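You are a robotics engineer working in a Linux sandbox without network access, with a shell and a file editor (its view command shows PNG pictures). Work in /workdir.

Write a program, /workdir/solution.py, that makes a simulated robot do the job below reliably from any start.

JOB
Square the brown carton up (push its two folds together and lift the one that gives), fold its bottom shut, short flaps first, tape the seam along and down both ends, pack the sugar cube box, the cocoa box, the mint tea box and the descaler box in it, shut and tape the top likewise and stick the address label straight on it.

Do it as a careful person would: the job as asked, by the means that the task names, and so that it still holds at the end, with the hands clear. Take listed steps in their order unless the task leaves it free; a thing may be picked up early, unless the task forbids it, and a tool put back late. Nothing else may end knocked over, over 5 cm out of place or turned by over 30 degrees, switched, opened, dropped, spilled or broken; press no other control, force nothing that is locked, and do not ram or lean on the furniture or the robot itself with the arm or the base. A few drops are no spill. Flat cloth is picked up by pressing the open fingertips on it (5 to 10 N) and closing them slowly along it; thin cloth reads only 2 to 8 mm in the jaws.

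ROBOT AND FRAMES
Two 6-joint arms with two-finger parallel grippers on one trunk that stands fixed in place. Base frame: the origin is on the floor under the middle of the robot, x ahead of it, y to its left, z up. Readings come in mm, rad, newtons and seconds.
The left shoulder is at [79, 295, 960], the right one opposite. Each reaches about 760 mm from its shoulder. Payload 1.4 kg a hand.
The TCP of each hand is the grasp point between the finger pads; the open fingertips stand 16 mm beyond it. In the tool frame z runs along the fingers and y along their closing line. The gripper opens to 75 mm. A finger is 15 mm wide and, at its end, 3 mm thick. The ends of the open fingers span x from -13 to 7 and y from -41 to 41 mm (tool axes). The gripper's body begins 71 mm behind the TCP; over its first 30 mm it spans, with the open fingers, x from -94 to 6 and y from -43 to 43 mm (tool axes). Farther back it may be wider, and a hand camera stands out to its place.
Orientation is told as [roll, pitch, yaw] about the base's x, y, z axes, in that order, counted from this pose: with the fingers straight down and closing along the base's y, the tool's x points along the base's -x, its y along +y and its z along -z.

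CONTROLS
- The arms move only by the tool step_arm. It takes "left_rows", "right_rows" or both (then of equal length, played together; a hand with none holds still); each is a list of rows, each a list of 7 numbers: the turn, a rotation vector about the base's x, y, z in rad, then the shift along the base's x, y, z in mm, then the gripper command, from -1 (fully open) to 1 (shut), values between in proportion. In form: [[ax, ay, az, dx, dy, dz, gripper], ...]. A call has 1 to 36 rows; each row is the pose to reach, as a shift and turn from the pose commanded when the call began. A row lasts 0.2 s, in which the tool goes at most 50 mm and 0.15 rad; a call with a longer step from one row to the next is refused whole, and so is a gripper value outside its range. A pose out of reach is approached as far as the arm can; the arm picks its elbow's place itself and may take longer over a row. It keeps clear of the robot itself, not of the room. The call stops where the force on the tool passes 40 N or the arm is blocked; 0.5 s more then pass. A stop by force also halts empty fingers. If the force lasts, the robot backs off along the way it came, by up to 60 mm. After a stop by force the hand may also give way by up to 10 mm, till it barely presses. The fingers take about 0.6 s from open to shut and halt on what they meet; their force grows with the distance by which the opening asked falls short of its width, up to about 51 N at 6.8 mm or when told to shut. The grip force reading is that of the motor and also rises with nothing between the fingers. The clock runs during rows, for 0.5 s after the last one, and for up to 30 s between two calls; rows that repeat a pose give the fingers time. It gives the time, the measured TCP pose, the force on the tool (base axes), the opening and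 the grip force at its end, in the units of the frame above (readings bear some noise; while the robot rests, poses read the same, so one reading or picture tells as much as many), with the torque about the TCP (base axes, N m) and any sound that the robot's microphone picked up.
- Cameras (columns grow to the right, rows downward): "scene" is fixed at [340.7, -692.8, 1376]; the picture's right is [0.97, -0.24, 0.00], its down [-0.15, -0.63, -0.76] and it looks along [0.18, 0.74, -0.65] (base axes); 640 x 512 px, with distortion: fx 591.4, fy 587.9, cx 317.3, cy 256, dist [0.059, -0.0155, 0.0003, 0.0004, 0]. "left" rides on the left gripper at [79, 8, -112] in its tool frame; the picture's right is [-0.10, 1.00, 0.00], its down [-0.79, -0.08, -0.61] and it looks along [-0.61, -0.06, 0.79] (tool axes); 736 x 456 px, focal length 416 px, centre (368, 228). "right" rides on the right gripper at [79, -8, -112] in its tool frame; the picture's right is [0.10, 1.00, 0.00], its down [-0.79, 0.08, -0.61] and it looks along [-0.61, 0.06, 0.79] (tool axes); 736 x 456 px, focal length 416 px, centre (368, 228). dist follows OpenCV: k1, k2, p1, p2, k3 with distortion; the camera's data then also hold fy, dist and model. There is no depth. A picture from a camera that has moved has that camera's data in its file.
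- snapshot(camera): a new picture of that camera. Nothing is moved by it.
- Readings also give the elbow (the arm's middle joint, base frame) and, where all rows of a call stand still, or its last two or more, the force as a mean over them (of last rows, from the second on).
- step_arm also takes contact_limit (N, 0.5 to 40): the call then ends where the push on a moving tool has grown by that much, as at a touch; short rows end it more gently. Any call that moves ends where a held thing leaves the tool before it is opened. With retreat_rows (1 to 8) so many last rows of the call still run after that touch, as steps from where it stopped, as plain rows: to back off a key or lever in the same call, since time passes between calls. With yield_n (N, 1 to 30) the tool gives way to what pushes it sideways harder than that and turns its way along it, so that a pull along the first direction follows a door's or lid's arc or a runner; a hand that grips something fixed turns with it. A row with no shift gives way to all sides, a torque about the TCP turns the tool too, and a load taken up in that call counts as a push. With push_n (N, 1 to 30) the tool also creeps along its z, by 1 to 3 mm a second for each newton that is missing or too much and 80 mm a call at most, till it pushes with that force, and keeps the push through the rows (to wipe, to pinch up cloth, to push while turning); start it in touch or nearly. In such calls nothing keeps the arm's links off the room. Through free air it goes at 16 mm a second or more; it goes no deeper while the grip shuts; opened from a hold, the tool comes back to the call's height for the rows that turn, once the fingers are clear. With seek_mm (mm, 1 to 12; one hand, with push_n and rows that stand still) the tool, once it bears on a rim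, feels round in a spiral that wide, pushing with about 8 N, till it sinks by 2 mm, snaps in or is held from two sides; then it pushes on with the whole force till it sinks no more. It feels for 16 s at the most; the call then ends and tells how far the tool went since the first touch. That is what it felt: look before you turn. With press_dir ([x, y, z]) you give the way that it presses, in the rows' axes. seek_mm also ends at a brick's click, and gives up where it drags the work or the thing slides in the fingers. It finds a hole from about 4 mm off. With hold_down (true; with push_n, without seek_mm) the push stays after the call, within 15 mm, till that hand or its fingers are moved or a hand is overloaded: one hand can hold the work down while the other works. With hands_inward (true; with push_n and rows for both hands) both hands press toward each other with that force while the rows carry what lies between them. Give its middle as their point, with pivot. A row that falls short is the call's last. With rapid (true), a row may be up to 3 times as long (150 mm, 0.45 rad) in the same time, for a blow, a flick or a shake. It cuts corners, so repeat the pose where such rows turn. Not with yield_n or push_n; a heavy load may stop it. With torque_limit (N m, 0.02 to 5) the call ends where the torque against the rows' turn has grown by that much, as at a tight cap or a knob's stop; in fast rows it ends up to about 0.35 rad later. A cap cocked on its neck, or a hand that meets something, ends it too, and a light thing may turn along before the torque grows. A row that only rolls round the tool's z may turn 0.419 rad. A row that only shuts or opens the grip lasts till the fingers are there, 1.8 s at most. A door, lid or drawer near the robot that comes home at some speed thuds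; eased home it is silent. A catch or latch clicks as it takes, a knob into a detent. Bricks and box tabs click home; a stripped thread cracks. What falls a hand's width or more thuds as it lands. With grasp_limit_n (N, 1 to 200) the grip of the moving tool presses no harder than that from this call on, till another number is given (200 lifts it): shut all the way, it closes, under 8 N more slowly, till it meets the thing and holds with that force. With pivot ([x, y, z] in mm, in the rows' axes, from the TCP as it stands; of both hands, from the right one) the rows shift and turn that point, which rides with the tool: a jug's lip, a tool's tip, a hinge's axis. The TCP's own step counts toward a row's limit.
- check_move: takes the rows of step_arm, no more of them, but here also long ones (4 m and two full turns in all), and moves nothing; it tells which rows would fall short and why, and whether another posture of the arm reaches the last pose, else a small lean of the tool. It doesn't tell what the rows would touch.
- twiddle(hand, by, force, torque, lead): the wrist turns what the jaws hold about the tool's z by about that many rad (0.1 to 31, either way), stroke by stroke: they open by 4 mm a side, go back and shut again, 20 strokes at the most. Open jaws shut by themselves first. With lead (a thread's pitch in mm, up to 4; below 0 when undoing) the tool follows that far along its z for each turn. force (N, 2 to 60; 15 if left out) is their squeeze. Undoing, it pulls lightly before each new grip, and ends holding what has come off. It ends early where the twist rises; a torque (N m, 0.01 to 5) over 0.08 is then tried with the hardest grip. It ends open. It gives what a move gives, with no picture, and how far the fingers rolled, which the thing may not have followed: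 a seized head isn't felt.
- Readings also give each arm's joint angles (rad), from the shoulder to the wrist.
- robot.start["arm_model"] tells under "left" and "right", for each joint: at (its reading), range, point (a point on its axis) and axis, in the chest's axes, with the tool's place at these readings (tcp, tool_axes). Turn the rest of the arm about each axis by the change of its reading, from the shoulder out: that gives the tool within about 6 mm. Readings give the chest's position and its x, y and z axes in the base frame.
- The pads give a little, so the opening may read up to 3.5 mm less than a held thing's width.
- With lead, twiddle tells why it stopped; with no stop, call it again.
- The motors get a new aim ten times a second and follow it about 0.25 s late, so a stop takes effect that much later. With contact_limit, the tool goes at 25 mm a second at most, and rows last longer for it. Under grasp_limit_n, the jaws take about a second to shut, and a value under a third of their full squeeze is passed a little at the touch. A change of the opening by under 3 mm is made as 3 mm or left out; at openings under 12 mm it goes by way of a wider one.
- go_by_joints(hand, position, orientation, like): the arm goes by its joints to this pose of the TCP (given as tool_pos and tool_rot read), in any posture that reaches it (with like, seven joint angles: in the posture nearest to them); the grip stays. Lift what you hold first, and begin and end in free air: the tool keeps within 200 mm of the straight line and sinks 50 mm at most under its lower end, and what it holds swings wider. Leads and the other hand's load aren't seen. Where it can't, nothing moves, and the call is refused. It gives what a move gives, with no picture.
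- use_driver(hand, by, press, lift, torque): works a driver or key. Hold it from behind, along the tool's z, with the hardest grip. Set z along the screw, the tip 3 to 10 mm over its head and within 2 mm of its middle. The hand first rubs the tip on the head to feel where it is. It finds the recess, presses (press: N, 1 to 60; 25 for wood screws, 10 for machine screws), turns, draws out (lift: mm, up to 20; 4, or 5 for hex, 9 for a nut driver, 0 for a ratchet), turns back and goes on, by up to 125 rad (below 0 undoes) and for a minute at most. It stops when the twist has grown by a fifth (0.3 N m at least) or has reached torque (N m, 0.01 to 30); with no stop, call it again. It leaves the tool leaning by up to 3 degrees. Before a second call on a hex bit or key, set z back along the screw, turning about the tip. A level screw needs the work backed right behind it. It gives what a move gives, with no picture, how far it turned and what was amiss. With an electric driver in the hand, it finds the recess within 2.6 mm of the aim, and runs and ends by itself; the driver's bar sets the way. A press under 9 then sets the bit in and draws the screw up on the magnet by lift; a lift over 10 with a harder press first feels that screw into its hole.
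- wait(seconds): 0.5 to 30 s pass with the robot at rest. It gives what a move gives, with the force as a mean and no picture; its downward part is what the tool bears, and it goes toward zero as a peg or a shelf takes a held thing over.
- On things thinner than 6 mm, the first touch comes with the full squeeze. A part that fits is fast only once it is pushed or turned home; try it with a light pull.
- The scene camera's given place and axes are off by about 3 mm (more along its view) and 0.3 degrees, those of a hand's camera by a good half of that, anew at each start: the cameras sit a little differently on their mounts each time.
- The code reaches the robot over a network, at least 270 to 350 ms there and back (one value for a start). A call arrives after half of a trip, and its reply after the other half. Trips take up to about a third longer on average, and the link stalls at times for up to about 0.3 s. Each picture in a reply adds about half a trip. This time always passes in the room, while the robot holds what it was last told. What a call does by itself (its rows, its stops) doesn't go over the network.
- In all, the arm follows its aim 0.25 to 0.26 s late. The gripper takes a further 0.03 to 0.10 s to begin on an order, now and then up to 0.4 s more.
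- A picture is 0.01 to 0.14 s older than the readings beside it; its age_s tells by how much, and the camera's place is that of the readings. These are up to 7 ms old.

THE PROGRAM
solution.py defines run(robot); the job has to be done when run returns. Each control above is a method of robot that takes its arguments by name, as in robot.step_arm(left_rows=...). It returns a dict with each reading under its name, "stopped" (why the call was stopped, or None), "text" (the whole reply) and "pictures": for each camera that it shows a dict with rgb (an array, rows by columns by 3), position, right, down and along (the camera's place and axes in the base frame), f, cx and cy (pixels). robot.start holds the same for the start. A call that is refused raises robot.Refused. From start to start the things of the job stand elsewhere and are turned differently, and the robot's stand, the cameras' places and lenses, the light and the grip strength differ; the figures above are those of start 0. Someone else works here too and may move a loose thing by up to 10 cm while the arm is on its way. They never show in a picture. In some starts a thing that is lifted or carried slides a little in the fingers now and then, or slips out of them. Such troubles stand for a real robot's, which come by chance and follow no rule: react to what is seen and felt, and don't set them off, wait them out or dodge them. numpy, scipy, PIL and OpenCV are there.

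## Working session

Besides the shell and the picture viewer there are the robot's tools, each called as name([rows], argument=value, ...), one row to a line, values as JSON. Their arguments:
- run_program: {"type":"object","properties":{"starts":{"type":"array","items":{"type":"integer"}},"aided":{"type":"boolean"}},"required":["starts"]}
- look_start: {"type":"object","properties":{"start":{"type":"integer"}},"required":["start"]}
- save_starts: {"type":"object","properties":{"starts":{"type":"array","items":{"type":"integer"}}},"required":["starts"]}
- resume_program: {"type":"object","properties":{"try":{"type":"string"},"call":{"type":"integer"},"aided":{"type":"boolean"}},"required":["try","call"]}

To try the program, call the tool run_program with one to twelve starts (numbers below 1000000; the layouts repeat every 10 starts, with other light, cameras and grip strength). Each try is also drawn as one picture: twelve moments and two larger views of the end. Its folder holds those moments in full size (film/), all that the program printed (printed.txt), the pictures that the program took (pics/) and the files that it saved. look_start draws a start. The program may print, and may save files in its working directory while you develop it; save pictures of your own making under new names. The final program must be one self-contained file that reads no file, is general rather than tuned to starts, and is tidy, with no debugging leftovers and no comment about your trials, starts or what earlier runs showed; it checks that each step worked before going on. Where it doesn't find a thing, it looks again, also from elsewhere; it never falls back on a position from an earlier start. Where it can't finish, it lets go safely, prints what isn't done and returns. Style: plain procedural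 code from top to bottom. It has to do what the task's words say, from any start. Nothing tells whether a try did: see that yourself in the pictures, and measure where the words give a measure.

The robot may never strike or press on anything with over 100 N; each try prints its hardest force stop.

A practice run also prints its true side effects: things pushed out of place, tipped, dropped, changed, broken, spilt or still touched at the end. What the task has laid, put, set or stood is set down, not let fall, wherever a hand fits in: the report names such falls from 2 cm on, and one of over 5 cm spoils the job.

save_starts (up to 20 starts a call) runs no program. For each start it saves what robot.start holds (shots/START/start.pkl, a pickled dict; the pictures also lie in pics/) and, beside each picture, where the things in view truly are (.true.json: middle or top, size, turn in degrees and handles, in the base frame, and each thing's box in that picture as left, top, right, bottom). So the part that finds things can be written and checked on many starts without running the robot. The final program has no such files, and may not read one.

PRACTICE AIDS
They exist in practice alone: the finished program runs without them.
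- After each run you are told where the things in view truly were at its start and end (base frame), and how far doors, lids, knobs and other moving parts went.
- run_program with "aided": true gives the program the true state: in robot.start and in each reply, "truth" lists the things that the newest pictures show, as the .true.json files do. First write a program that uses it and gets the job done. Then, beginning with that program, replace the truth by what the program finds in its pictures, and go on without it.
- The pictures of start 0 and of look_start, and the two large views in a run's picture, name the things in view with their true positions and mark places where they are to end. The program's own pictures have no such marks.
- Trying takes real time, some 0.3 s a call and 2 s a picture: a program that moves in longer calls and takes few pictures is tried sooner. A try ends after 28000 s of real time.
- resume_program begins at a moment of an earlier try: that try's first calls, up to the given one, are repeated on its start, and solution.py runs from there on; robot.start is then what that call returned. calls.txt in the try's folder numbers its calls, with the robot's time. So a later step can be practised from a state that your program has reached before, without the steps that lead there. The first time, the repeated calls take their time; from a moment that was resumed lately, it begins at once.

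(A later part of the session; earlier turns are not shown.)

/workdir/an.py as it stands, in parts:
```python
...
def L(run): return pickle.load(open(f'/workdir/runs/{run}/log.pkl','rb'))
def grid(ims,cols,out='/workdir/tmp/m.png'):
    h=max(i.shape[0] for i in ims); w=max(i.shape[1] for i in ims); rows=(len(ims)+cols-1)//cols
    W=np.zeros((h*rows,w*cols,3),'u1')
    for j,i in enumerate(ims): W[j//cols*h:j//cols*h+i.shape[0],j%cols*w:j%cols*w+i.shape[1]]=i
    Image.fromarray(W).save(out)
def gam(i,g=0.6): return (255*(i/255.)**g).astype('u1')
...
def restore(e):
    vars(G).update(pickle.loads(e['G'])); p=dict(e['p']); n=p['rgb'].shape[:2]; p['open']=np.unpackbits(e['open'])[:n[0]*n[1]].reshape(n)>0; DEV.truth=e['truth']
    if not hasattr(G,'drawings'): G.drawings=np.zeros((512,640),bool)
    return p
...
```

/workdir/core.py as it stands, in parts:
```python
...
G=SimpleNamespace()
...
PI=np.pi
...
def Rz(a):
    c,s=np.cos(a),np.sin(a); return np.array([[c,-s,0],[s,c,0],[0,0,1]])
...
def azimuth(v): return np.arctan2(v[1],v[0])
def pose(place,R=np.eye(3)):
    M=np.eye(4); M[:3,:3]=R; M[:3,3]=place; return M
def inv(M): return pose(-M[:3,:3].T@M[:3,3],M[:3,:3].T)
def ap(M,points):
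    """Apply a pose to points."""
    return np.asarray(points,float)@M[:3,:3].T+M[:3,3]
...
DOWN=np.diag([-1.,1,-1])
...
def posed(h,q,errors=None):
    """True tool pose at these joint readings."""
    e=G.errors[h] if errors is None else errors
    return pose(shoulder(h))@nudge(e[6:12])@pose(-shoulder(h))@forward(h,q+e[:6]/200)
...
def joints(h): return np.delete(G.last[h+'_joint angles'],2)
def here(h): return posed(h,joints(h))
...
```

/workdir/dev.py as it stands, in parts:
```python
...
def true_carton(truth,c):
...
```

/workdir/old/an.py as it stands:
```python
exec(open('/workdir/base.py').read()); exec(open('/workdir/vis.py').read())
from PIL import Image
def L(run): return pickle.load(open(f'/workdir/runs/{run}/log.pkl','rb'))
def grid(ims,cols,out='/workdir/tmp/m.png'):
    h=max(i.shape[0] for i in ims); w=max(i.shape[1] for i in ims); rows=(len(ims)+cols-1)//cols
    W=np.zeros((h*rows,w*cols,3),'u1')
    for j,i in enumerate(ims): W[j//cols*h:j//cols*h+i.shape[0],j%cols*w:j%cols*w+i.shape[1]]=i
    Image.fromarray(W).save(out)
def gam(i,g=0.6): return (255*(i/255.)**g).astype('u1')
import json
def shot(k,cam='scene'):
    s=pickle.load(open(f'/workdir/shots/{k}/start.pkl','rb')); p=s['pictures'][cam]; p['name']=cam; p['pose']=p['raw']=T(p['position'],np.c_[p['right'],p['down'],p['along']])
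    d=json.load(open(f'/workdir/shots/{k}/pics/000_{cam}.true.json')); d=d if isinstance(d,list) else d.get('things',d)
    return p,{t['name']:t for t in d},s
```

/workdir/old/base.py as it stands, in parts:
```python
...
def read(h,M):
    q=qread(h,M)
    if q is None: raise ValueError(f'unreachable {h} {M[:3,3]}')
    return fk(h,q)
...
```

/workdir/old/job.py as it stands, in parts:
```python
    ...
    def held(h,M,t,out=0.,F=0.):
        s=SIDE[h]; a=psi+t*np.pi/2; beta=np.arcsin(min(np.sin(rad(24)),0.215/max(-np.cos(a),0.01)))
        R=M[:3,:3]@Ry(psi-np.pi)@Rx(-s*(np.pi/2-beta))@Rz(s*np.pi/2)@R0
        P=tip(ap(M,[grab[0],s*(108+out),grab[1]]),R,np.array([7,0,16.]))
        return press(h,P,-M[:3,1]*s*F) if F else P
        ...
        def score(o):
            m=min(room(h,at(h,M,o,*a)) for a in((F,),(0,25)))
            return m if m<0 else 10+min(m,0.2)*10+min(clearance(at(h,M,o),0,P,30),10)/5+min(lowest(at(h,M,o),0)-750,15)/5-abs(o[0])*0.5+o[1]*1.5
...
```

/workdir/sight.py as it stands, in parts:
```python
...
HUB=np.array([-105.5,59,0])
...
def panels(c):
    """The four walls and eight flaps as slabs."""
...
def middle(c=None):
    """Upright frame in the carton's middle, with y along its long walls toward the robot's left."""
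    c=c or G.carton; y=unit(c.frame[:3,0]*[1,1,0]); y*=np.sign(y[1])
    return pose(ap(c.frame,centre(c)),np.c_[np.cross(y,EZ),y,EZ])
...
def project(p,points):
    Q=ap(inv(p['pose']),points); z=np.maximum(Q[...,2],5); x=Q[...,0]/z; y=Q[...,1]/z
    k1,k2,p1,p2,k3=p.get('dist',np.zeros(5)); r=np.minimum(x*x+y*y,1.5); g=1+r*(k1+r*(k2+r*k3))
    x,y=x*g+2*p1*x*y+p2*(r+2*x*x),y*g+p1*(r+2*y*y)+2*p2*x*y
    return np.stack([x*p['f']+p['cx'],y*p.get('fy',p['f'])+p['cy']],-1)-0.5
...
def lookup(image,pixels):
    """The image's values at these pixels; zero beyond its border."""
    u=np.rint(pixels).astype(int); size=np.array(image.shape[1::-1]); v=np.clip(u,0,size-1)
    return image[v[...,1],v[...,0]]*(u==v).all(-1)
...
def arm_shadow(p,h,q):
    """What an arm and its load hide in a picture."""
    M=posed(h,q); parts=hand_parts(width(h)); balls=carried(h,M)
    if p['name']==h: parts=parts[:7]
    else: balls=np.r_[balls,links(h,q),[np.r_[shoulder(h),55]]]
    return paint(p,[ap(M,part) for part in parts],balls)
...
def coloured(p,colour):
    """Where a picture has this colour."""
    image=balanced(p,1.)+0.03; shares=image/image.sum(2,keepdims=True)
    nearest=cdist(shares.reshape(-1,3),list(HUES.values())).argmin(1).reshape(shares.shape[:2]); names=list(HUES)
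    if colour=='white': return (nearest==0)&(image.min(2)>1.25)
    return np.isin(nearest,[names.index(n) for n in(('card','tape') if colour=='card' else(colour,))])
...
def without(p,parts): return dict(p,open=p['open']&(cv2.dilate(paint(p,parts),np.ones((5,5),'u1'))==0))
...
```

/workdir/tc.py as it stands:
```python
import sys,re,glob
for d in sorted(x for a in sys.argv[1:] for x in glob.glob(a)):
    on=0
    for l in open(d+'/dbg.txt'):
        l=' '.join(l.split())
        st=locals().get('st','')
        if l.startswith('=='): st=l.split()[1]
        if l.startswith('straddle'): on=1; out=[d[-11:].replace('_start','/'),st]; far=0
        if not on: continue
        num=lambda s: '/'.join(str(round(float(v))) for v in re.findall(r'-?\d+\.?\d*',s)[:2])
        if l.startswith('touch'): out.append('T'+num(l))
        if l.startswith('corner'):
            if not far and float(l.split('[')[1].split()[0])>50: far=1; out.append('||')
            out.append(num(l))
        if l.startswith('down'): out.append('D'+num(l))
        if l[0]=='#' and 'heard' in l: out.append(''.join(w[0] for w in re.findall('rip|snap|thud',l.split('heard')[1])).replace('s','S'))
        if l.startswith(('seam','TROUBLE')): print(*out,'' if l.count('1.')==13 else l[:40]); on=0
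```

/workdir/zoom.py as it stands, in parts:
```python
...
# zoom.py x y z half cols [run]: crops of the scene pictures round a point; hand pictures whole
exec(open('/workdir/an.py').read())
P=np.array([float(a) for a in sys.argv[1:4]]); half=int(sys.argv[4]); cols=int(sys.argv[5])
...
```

resume_program(try="110_start47", call=506, aided=true)

```text
start 47: the program ran to its end; ended at 2151 s after 314 calls; force stops 0; side effects: parcel gun is still touched; picture: runs/122_start47/film.png
truly, at the start (base frame, mm): brown carton middle [528.0, -33.0, 752.0], turned -98.0 degrees; sugar cube box middle [405.0, 127.0, 768.0], turned 2.0 degrees; brown carton inside top [484.0, -27.0, 828.0], turned -98.0 degrees; cocoa box middle [400.0, 220.0, 770.0], turned -14.0 degrees; mint tea box middle [521.0, 132.0, 770.0], turned -21.0 degrees; descaler box middle [527.0, 240.0, 765.0], turned 16.0 degrees; address label middle [688.0, 152.0, 825.0], turned -100.0 degrees; brown carton back bottom flap middle [419.0, -169.0, 761.0], turned to 0.0 degrees (shut 90.0, open 0.0); brown carton right bottom flap middle [418.0, -199.0, 754.0], turned to -0.0 degrees (shut 90.0, open 0.0); brown carton front bottom flap middle [440.0, -20.0, 752.0], turned to 0.0 degrees (shut 90.0, open 0.0); brown carton left bottom flap middle [448.0, 9.0, 758.0], turned to 0.0 degrees (shut 90.0, open 0.0); brown carton back wall middle [506.0, -181.0, 761.0], turned to 178.0 degrees (shut 90.0, open 0.0); brown carton right wall middle [502.0, -211.0, 754.0], turned to 2.0 degrees (shut 90.0, open 0.0); brown carton left wall middle [532.0, -3.0, 758.0], turned to 2.0 degrees (shut 90.0, open 0.0); brown carton back top flap middle [594.0, -194.0, 761.0], turned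 to 0.0 degrees (shut 90.0, open 0.0); brown carton right top flap middle [586.0, -223.0, 754.0], turned to -0.0 degrees (shut 90.0, open 0.0)
truly, at the end (base frame, mm): brown carton middle [572.0, -27.0, 802.0], turned -38.0 degrees; address label middle [688.0, 152.0, 825.0], turned -100.0 degrees; red tape gun middle [721.0, -257.0, 1014.0], turned 64.0 degrees; carton leaflet middle [828.0, -169.0, 883.0], turned -93.0 degrees; brown carton right top flap middle [579.0, -131.0, 849.0], turned to 90.0 degrees (shut 90.0, open 0.0); brown carton right wall middle [609.0, -154.0, 802.0], turned to 89.2 degrees (shut 90.0, open 0.0); teal t-shirt middle [488.0, 492.0, 799.0], its own corners (two of the hem, then the upper outer ends) [[495.0, 400.0, 758.0], [470.0, 503.0, 757.0], [611.0, 412.0, 767.0], [428.0, 425.0, 756.0]], the middle of its top edge [519.0, 601.0, 759.0], 12% lying open; brown carton back top flap middle [502.0, -119.0, 853.0], turned to 90.1 degrees (shut 90.0, open 0.0); brown carton front top flap middle [548.0, -57.0, 853.0], turned to 90.3 degrees (shut 90.0, open 0.0); kit crate middle [510.0, 501.0, 792.0], turned 0.0 degrees; brown carton back wall middle [479.0, -149.0, 802.0], turned to 90.8 degrees (shut 90.0, open 0.0); brown carton left top flap middle [471.0, -46.0, 849.0], turned to 90.0 degrees (shut 90.0, open 0.0); brown carton back bottom flap middle [502.0, -119.0, 752.0], turned to 90.0 degrees (shut 90.0, open 0.0); brown carton left wall middle [441.0, -22.0, 802.0], turned to 89.2 degrees (shut 90.0, open 0.0)
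truly, parts that move: brown carton back bottom flap turns from 90 (shut) to 0 (open) degrees: 0 at the start, 0 to 90 on the way, 90 at the end; brown carton right bottom flap turns from 90 (shut) to 0 (open) degrees: -0 at the start, -0 to -0 on the way, -0 at the end; brown carton front bottom flap turns from 90 (shut) to 0 (open) degrees: 0 at the start, 0 to 0 on the way, 0 at the end; brown carton left bottom flap turns from 90 (shut) to 0 (open) degrees: 0 at the start, 0 to 0 on the way, 0 at the end; brown carton back wall turns from 90 (shut) to 0 (open) degrees: 178 at the start, 90.8 to 178 on the way, 90.8 at the end; brown carton right wall turns from 90 (shut) to 0 (open) degrees: 2 at the start, 2 to 89.2 on the way, 89.2 at the end; brown carton left wall turns from 90 (shut) to 0 (open) degrees: 2 at the start, 2 to 89.2 on the way, 89.2 at the end; brown carton back top flap turns from 90 (shut) to 0 (open) degrees: 0 at the start, 0 to 90.3 on the way, 90.1 at the end
```

```bash
cd /workdir; D=$(ls -dt runs/*/ | head -1); python3 tc.py ${D%/}; tail -5 $D/dbg.txt | cut -c1-200
```

```text
122/47  r T-112/12 r -112/45 r -81/62 S 29/56 45/56 || 66/56 82/56 91/59 100/59 116/52 108/56 109/56 110/56 117/49 105/58 126/38 D78/59 seam
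122/47  rSr T-110/-4 Sr -111/31 r -112/35 -113/36 -113/41 -113/42 -112/46 -111/50 -104/57 r -103/58 -102/58 -86/61 rrr 21/56 37/56 || 62/54 79/56 88/58 93/59 S 99/59 105/59 119/44 116/39 116/35 rr D114/0 Sr S seam
122/47  r T-110/3 rr -111/35 -112/44 -109/54 r -75/61 S 23/56 40/56 || 63/55 80/56 89/59 95/60 102/60 113/53 109/55 111/54 110/55 112/53 112/53 115/52 118/40 r 115/44 115/44 116/41 115/41 115/40 115/37 r D114/5 S seam
122/47  r T-110/4 rr -111/36 -112/43 -111/50 -86/62 r 22/58 S 40/56 || 64/56 79/56 89/60 96/60 102/59 114/54 110/54 110/54 111/54 112/54 115/52 107/58 122/35 r D115/4 r S seam
122/47  r T-110/2 rr -110/35 -112/41 -113/46 -106/56 -101/58 -102/59 r -78/61 S 22/56 38/56 || 61/55 80/56 88/59 94/60 100/60 107/60 120/40 116/35 rr D115/5 S seam
122/47  r T-111/5 r -110/38 -112/47 -102/59 -80/61 rSr 23/56 38/57 || 63/55 S 80/57 89/59 96/60 105/60 r 120/39 r D78/60 r S seam
#818 t=2149 L [251.9 544.  991.4] e=[ 17.6  20.1 -12.4] F=[ 0.3  0.4 -1.7] w=75.0; 
#819 t=2151 R [ 713.2 -230.3 1063.3] e=[ 0.9 -3.6  9.7] F=[-5.8  1.1 -4.5] w=21.8; 
  carton ['scene'] [ 0.1 -0.2] [-0.1  0.1] seen 0.39 agree 0.99 doubt 0.4 cover 11413
  SEE carton [525. -90. 804.] 142 sk 90 [90 90 90 90 90 90 90 90] err [-0.4 -1.4  1.5] 0.1 true sk 89 [90 90 90 90 90 90 90 90] tilt 0
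  seam
```

```bash
cd /workdir && cat > tmp/v.py <<'E'
exec(open('/workdir/an.py').read())
E=L('122_start47'); ims=[]
for e in E:
    p=restore(e)
    if p['name']=='scene':
        u=project(p,middle()[:3,3]+[0,0,60]).astype(int); i=gam(p['rgb'])[max(0,u[1]-130):u[1]+90,max(0,u[0]-130):u[0]+130]; i=cv2.resize(i,(390,330))
    else: i=cv2.resize(gam(p['rgb'])[:,100:640],(390,330))
    cv2.putText(i,str(e['n']),(5,20),0,0.6,(255,255,0),2); ims.append(i)
print(len(ims)); grid(ims[1:13],4)
E
python3 tmp/v.py
```

```text
25
```

View /workdir/tmp/m.png

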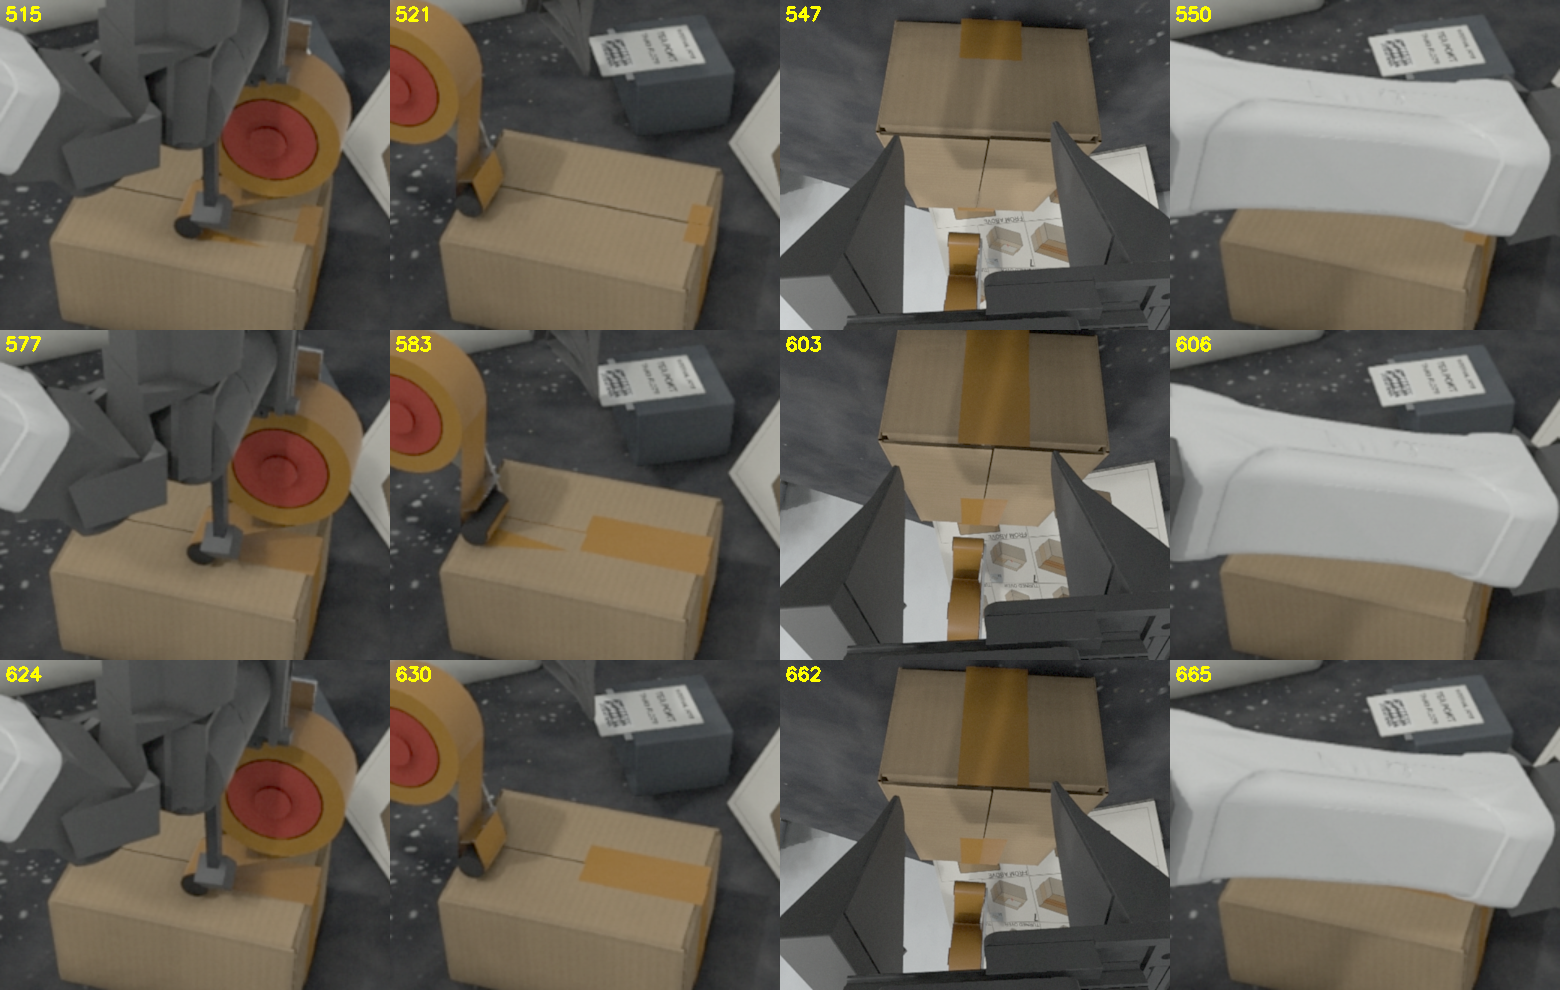

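```bash
cd /workdir && cat > tmp/v.py <<'E'
exec(open('/workdir/an.py').read())
E=L('122_start47'); ims=[]
for e in [e for e in E if e['n'] in(515,521,547)]:
    p=restore(e); gun=posed('right',np.delete(G.last['right_joint angles'],2))@inv(TAPE:=pose([-190,32.5,-7],DOWN@Rz(PI)))
    t=e['truth'].get('red tape gun'); print(e['n'],t); 
    if t: print(' model centre',ap(gun,[-141.5,51,0]),'in gun',ap(inv(gun),t['centre']), 'yaw',np.degrees(azimuth(gun[:3,0])))
    k=5; u=project(p,ap(gun,[-60,20,0])).astype(int); x0,y0=max(0,u[0]-50),max(0,u[1]-70); i=cv2.resize(gam(p['rgb'])[y0:y0+150,x0:x0+110],None,fx=k,fy=k,interpolation=cv2.INTER_CUBIC)
    def line(P,col): cv2.polylines(i,[((project(p,P)+0.5-[x0,y0])*k).astype('i4')],0,col,1,cv2.LINE_AA)
    a=np.linspace(0,2*PI,30)
    for z in(-26,26): line(ap(gun,np.c_[11*np.cos(a),11*np.sin(a),a*0+z]),(0,255,0)); line(ap(gun,HUB+np.c_[55*np.cos(a),55*np.sin(a),a*0+z]),(0,255,255))
    ims.append(i)
grid(ims,3)
E
python3 tmp/v.py
```

```text
515 {'name': 'red tape gun', 'centre': [565.0, -136.0, 1006.0], 'size': [307.0, 125.0, 58.0], 'yaw': -171.0, 'tilt': 88, 'foot_top_z': [850.0, 1163.0], 'handles': [[556.0, -125.0, 1100.0]]}
 model centre [ 564.3 -126.8 1001.5] in gun [-145.9   56.9    7.1] yaw -166.43767186197405
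521 {'name': 'red tape gun', 'centre': [375.0, 14.0, 986.0], 'size': [307.0, 125.0, 58.0], 'yaw': -41.0, 'tilt': 86, 'foot_top_z': [849.0, 1123.0], 'handles': [[308.0, 71.0, 1021.0]]}
 model centre [375.7  15.2 981.9] in gun [-143.5   54.5    1.6] yaw -40.49364813912458
547 {'name': 'red tape gun', 'centre': [718.0, -255.0, 1022.0], 'size': [307.0, 125.0, 58.0], 'yaw': 12.0, 'tilt': 91, 'foot_top_z': [868.0, 1177.0], 'handles': [[703.0, -245.0, 1116.0]]}
 model centre [ 720.4 -244.6 1022.5] in gun [-141.    55.4    9.8] yaw -7.518169761189728
```

View /workdir/tmp/m.png

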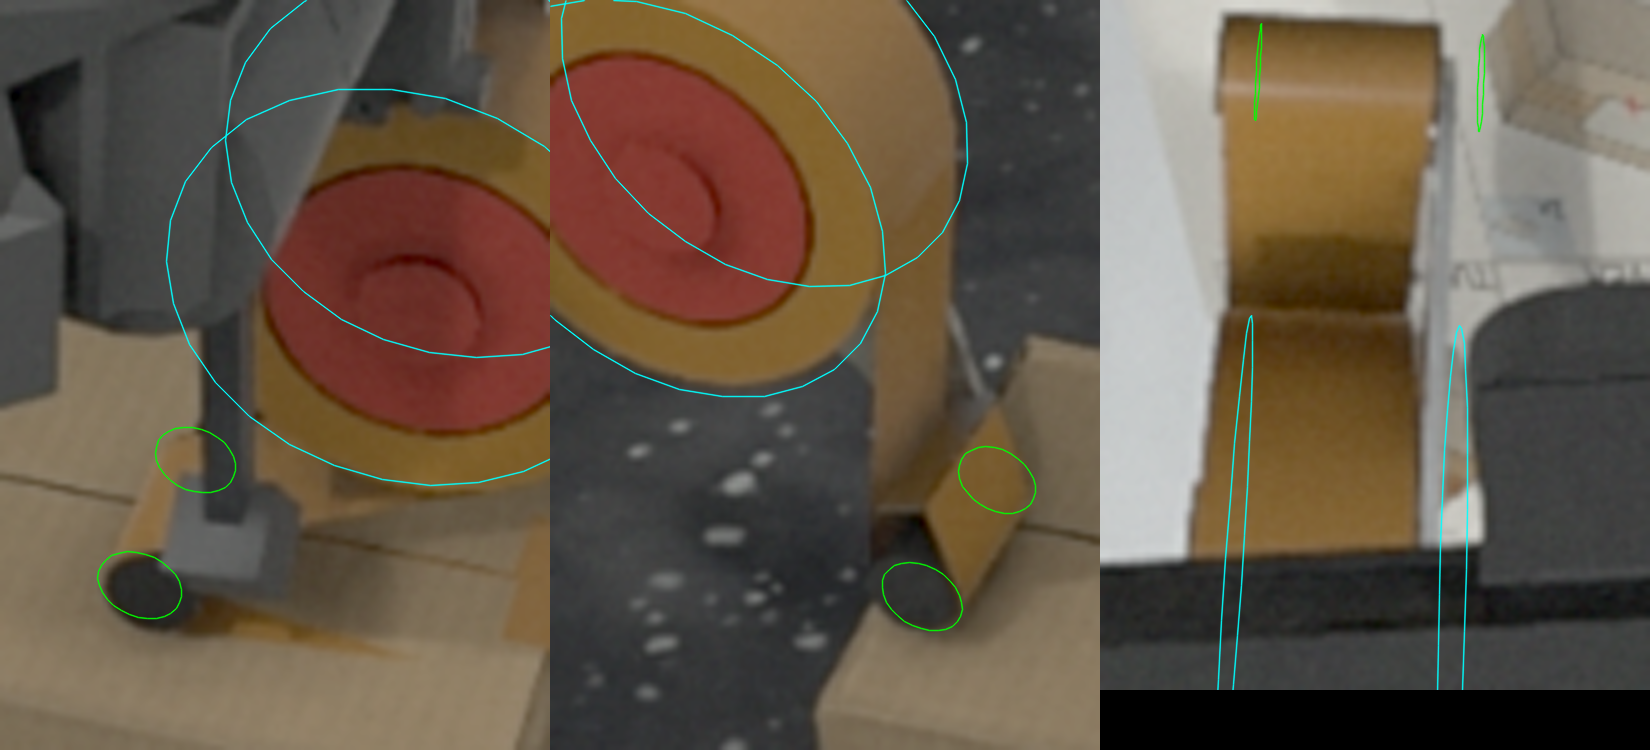

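```bash
cd /workdir && cat > tmp/v.py <<'E'
exec(open('/workdir/an.py').read())
import glob
for d in sorted(glob.glob('/workdir/runs/110*'))+['/workdir/runs/122_start47']:
    out=[]
    for e in L(os.path.basename(d)):
        g=pickle.loads(e['G']); t=e['truth'].get('red tape gun')
        if not t or not g['held']['right'] or g['held']['right'].name!='tape gun' or e['stage'] not in(9,21,''): continue
        p=restore(e); gun=posed('right',np.delete(G.last['right_joint angles'],2))@inv(G.held['right'].grasp); C=true_carton(e['truth'],G.carton)
        M=middle(); N=middle(C) if C else M; c,hd=ap(inv(N),t['centre']),ap(inv(N),t['handles'][0]); m=inv(M)@gun
        out.append(f"{e['n']}: y{m[1,3]:.0f} tilt {t['tilt']}/{np.degrees(np.arccos(gun[2,2])):.0f} x {c[0]:.0f},{hd[0]:.0f}/{ap(m,[-141.5,51,0])[0]:.0f}")
    print(d[-2:],' | '.join(out[1::2] if '110' in d else out[:14]))
E
python3 tmp/v.py
```

```text
40 207: y-149 tilt 91/90 x -1,-2/1 | 499: y-148 tilt 95/90 x 5,-2/0 | 569: y-146 tilt 92/90 x -3,-6/-1
41 284: y-146 tilt 90/90 x -5,-6/1
42 216: y-149 tilt 92/90 x 2,-1/2 | 498: y-152 tilt 90/90 x -4,-4/1
43 236: y-154 tilt 90/90 x -1,-2/2 | 608: y-148 tilt 90/90 x -1,-2/3
44 
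45 
46 240: y-147 tilt 90/90 x -6,-6/-2 | 528: y-150 tilt 90/90 x -3,-5/0
47 214: y-151 tilt 91/90 x -7,-9/2 | 502: y-152 tilt 90/90 x -7,-8/3 | 573: y-150 tilt 90/90 x -4,-4/3 | 645: y-150 tilt 90/90 x -4,-4/2 | 717: y-148 tilt 90/90 x -3,-3/2
48 266: y-149 tilt 90/90 x 2,1/1
49 239: y-143 tilt 91/90 x -5,-7/1
47 507: y-128 tilt 90/90 x -8,-9/0 | 515: y0 tilt 88/88 x -13,-10/-4 | 521: y90 tilt 86/87 x -12,-8/-6 | 547: y-203 tilt 91/91 x -13,-14/-3 | 550: y-203 tilt 91/91 x -13,-14/-3 | 577: y-9 tilt 89/89 x -10,-9/-2 | 583: y87 tilt 86/87 x -8,-3/-5 | 603: y-206 tilt 90/90 x -13,-14/-3 | 606: y-206 tilt 90/91 x -13,-14/-2 | 624: y-5 tilt 89/89 x -12,-10/-4 | 630: y88 tilt 86/87 x -12,-6/-8 | 662: y-207 tilt 91/91 x -12,-12/-0 | 665: y-208 tilt 91/91 x -11,-12/-0 | 682: y-4 tilt 89/89 x -13,-10/-4
```

```bash
cd /workdir && cat > tmp/v.py <<'E'
exec(open('/workdir/an.py').read())
E=L('122_start47'); ims=[]
for e in [e for e in E if e['p']['name']=='left']:
    p=restore(e); gun=here('right')@inv(G.held['right'].grasp); t=e['truth'].get('red tape gun')
    p['open']=arm_shadow(p,'left',joints('left'))==0; p=without(p,panels(G.carton)); across=np.arange(-60,61)
    pixels=project(p,ap(gun,[[(x,-10,z) for z in across] for x in range(-60,1,4)])); shown=lookup(p['open'],pixels)
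    profile=(shown*(lookup(coloured(p,'tape'),pixels)-0.5)).mean(0); score=np.convolve(profile,np.ones(49),'same')
    print(e['n'],across[score.argmax()],score.max().round(1),t and (ap(inv(gun),t['centre']),ap(inv(gun),t['handles'][0])),''.join('#' if v>0.2 else '.' if v<-0.2 else ' ' for v in profile[::2]))
E
python3 tmp/v.py
```

```text
547 9 9.0 (array([-141. ,   55.4,    9.8]), array([-235.3,   39.3,    9.9])) .......................  ######### ########## ...............
603 11 16.6 (array([-141.3,   55.4,   10. ]), array([-235.4,   39.3,    9.5])) .........................  ################### ..............
662 11 13.4 (array([-140. ,   55.4,   11.5]), array([-233.3,   39.6,    9.9])) .........................  ####################..............
714 9 14.3 (array([-140.6,   55.5,   10.5]), array([-234. ,   39.4,    9.6])) .........................  ################### ..............
767 10 14.8 (array([-140.9,   55.3,   10.5]), array([-234.4,   39.4,   10.4])) .........................  ################### ..............
817 9 15.7 (array([-140.3,   54.9,    9.6]), array([-234.5,   38.7,    9.3])) ........................  ####################...............
```

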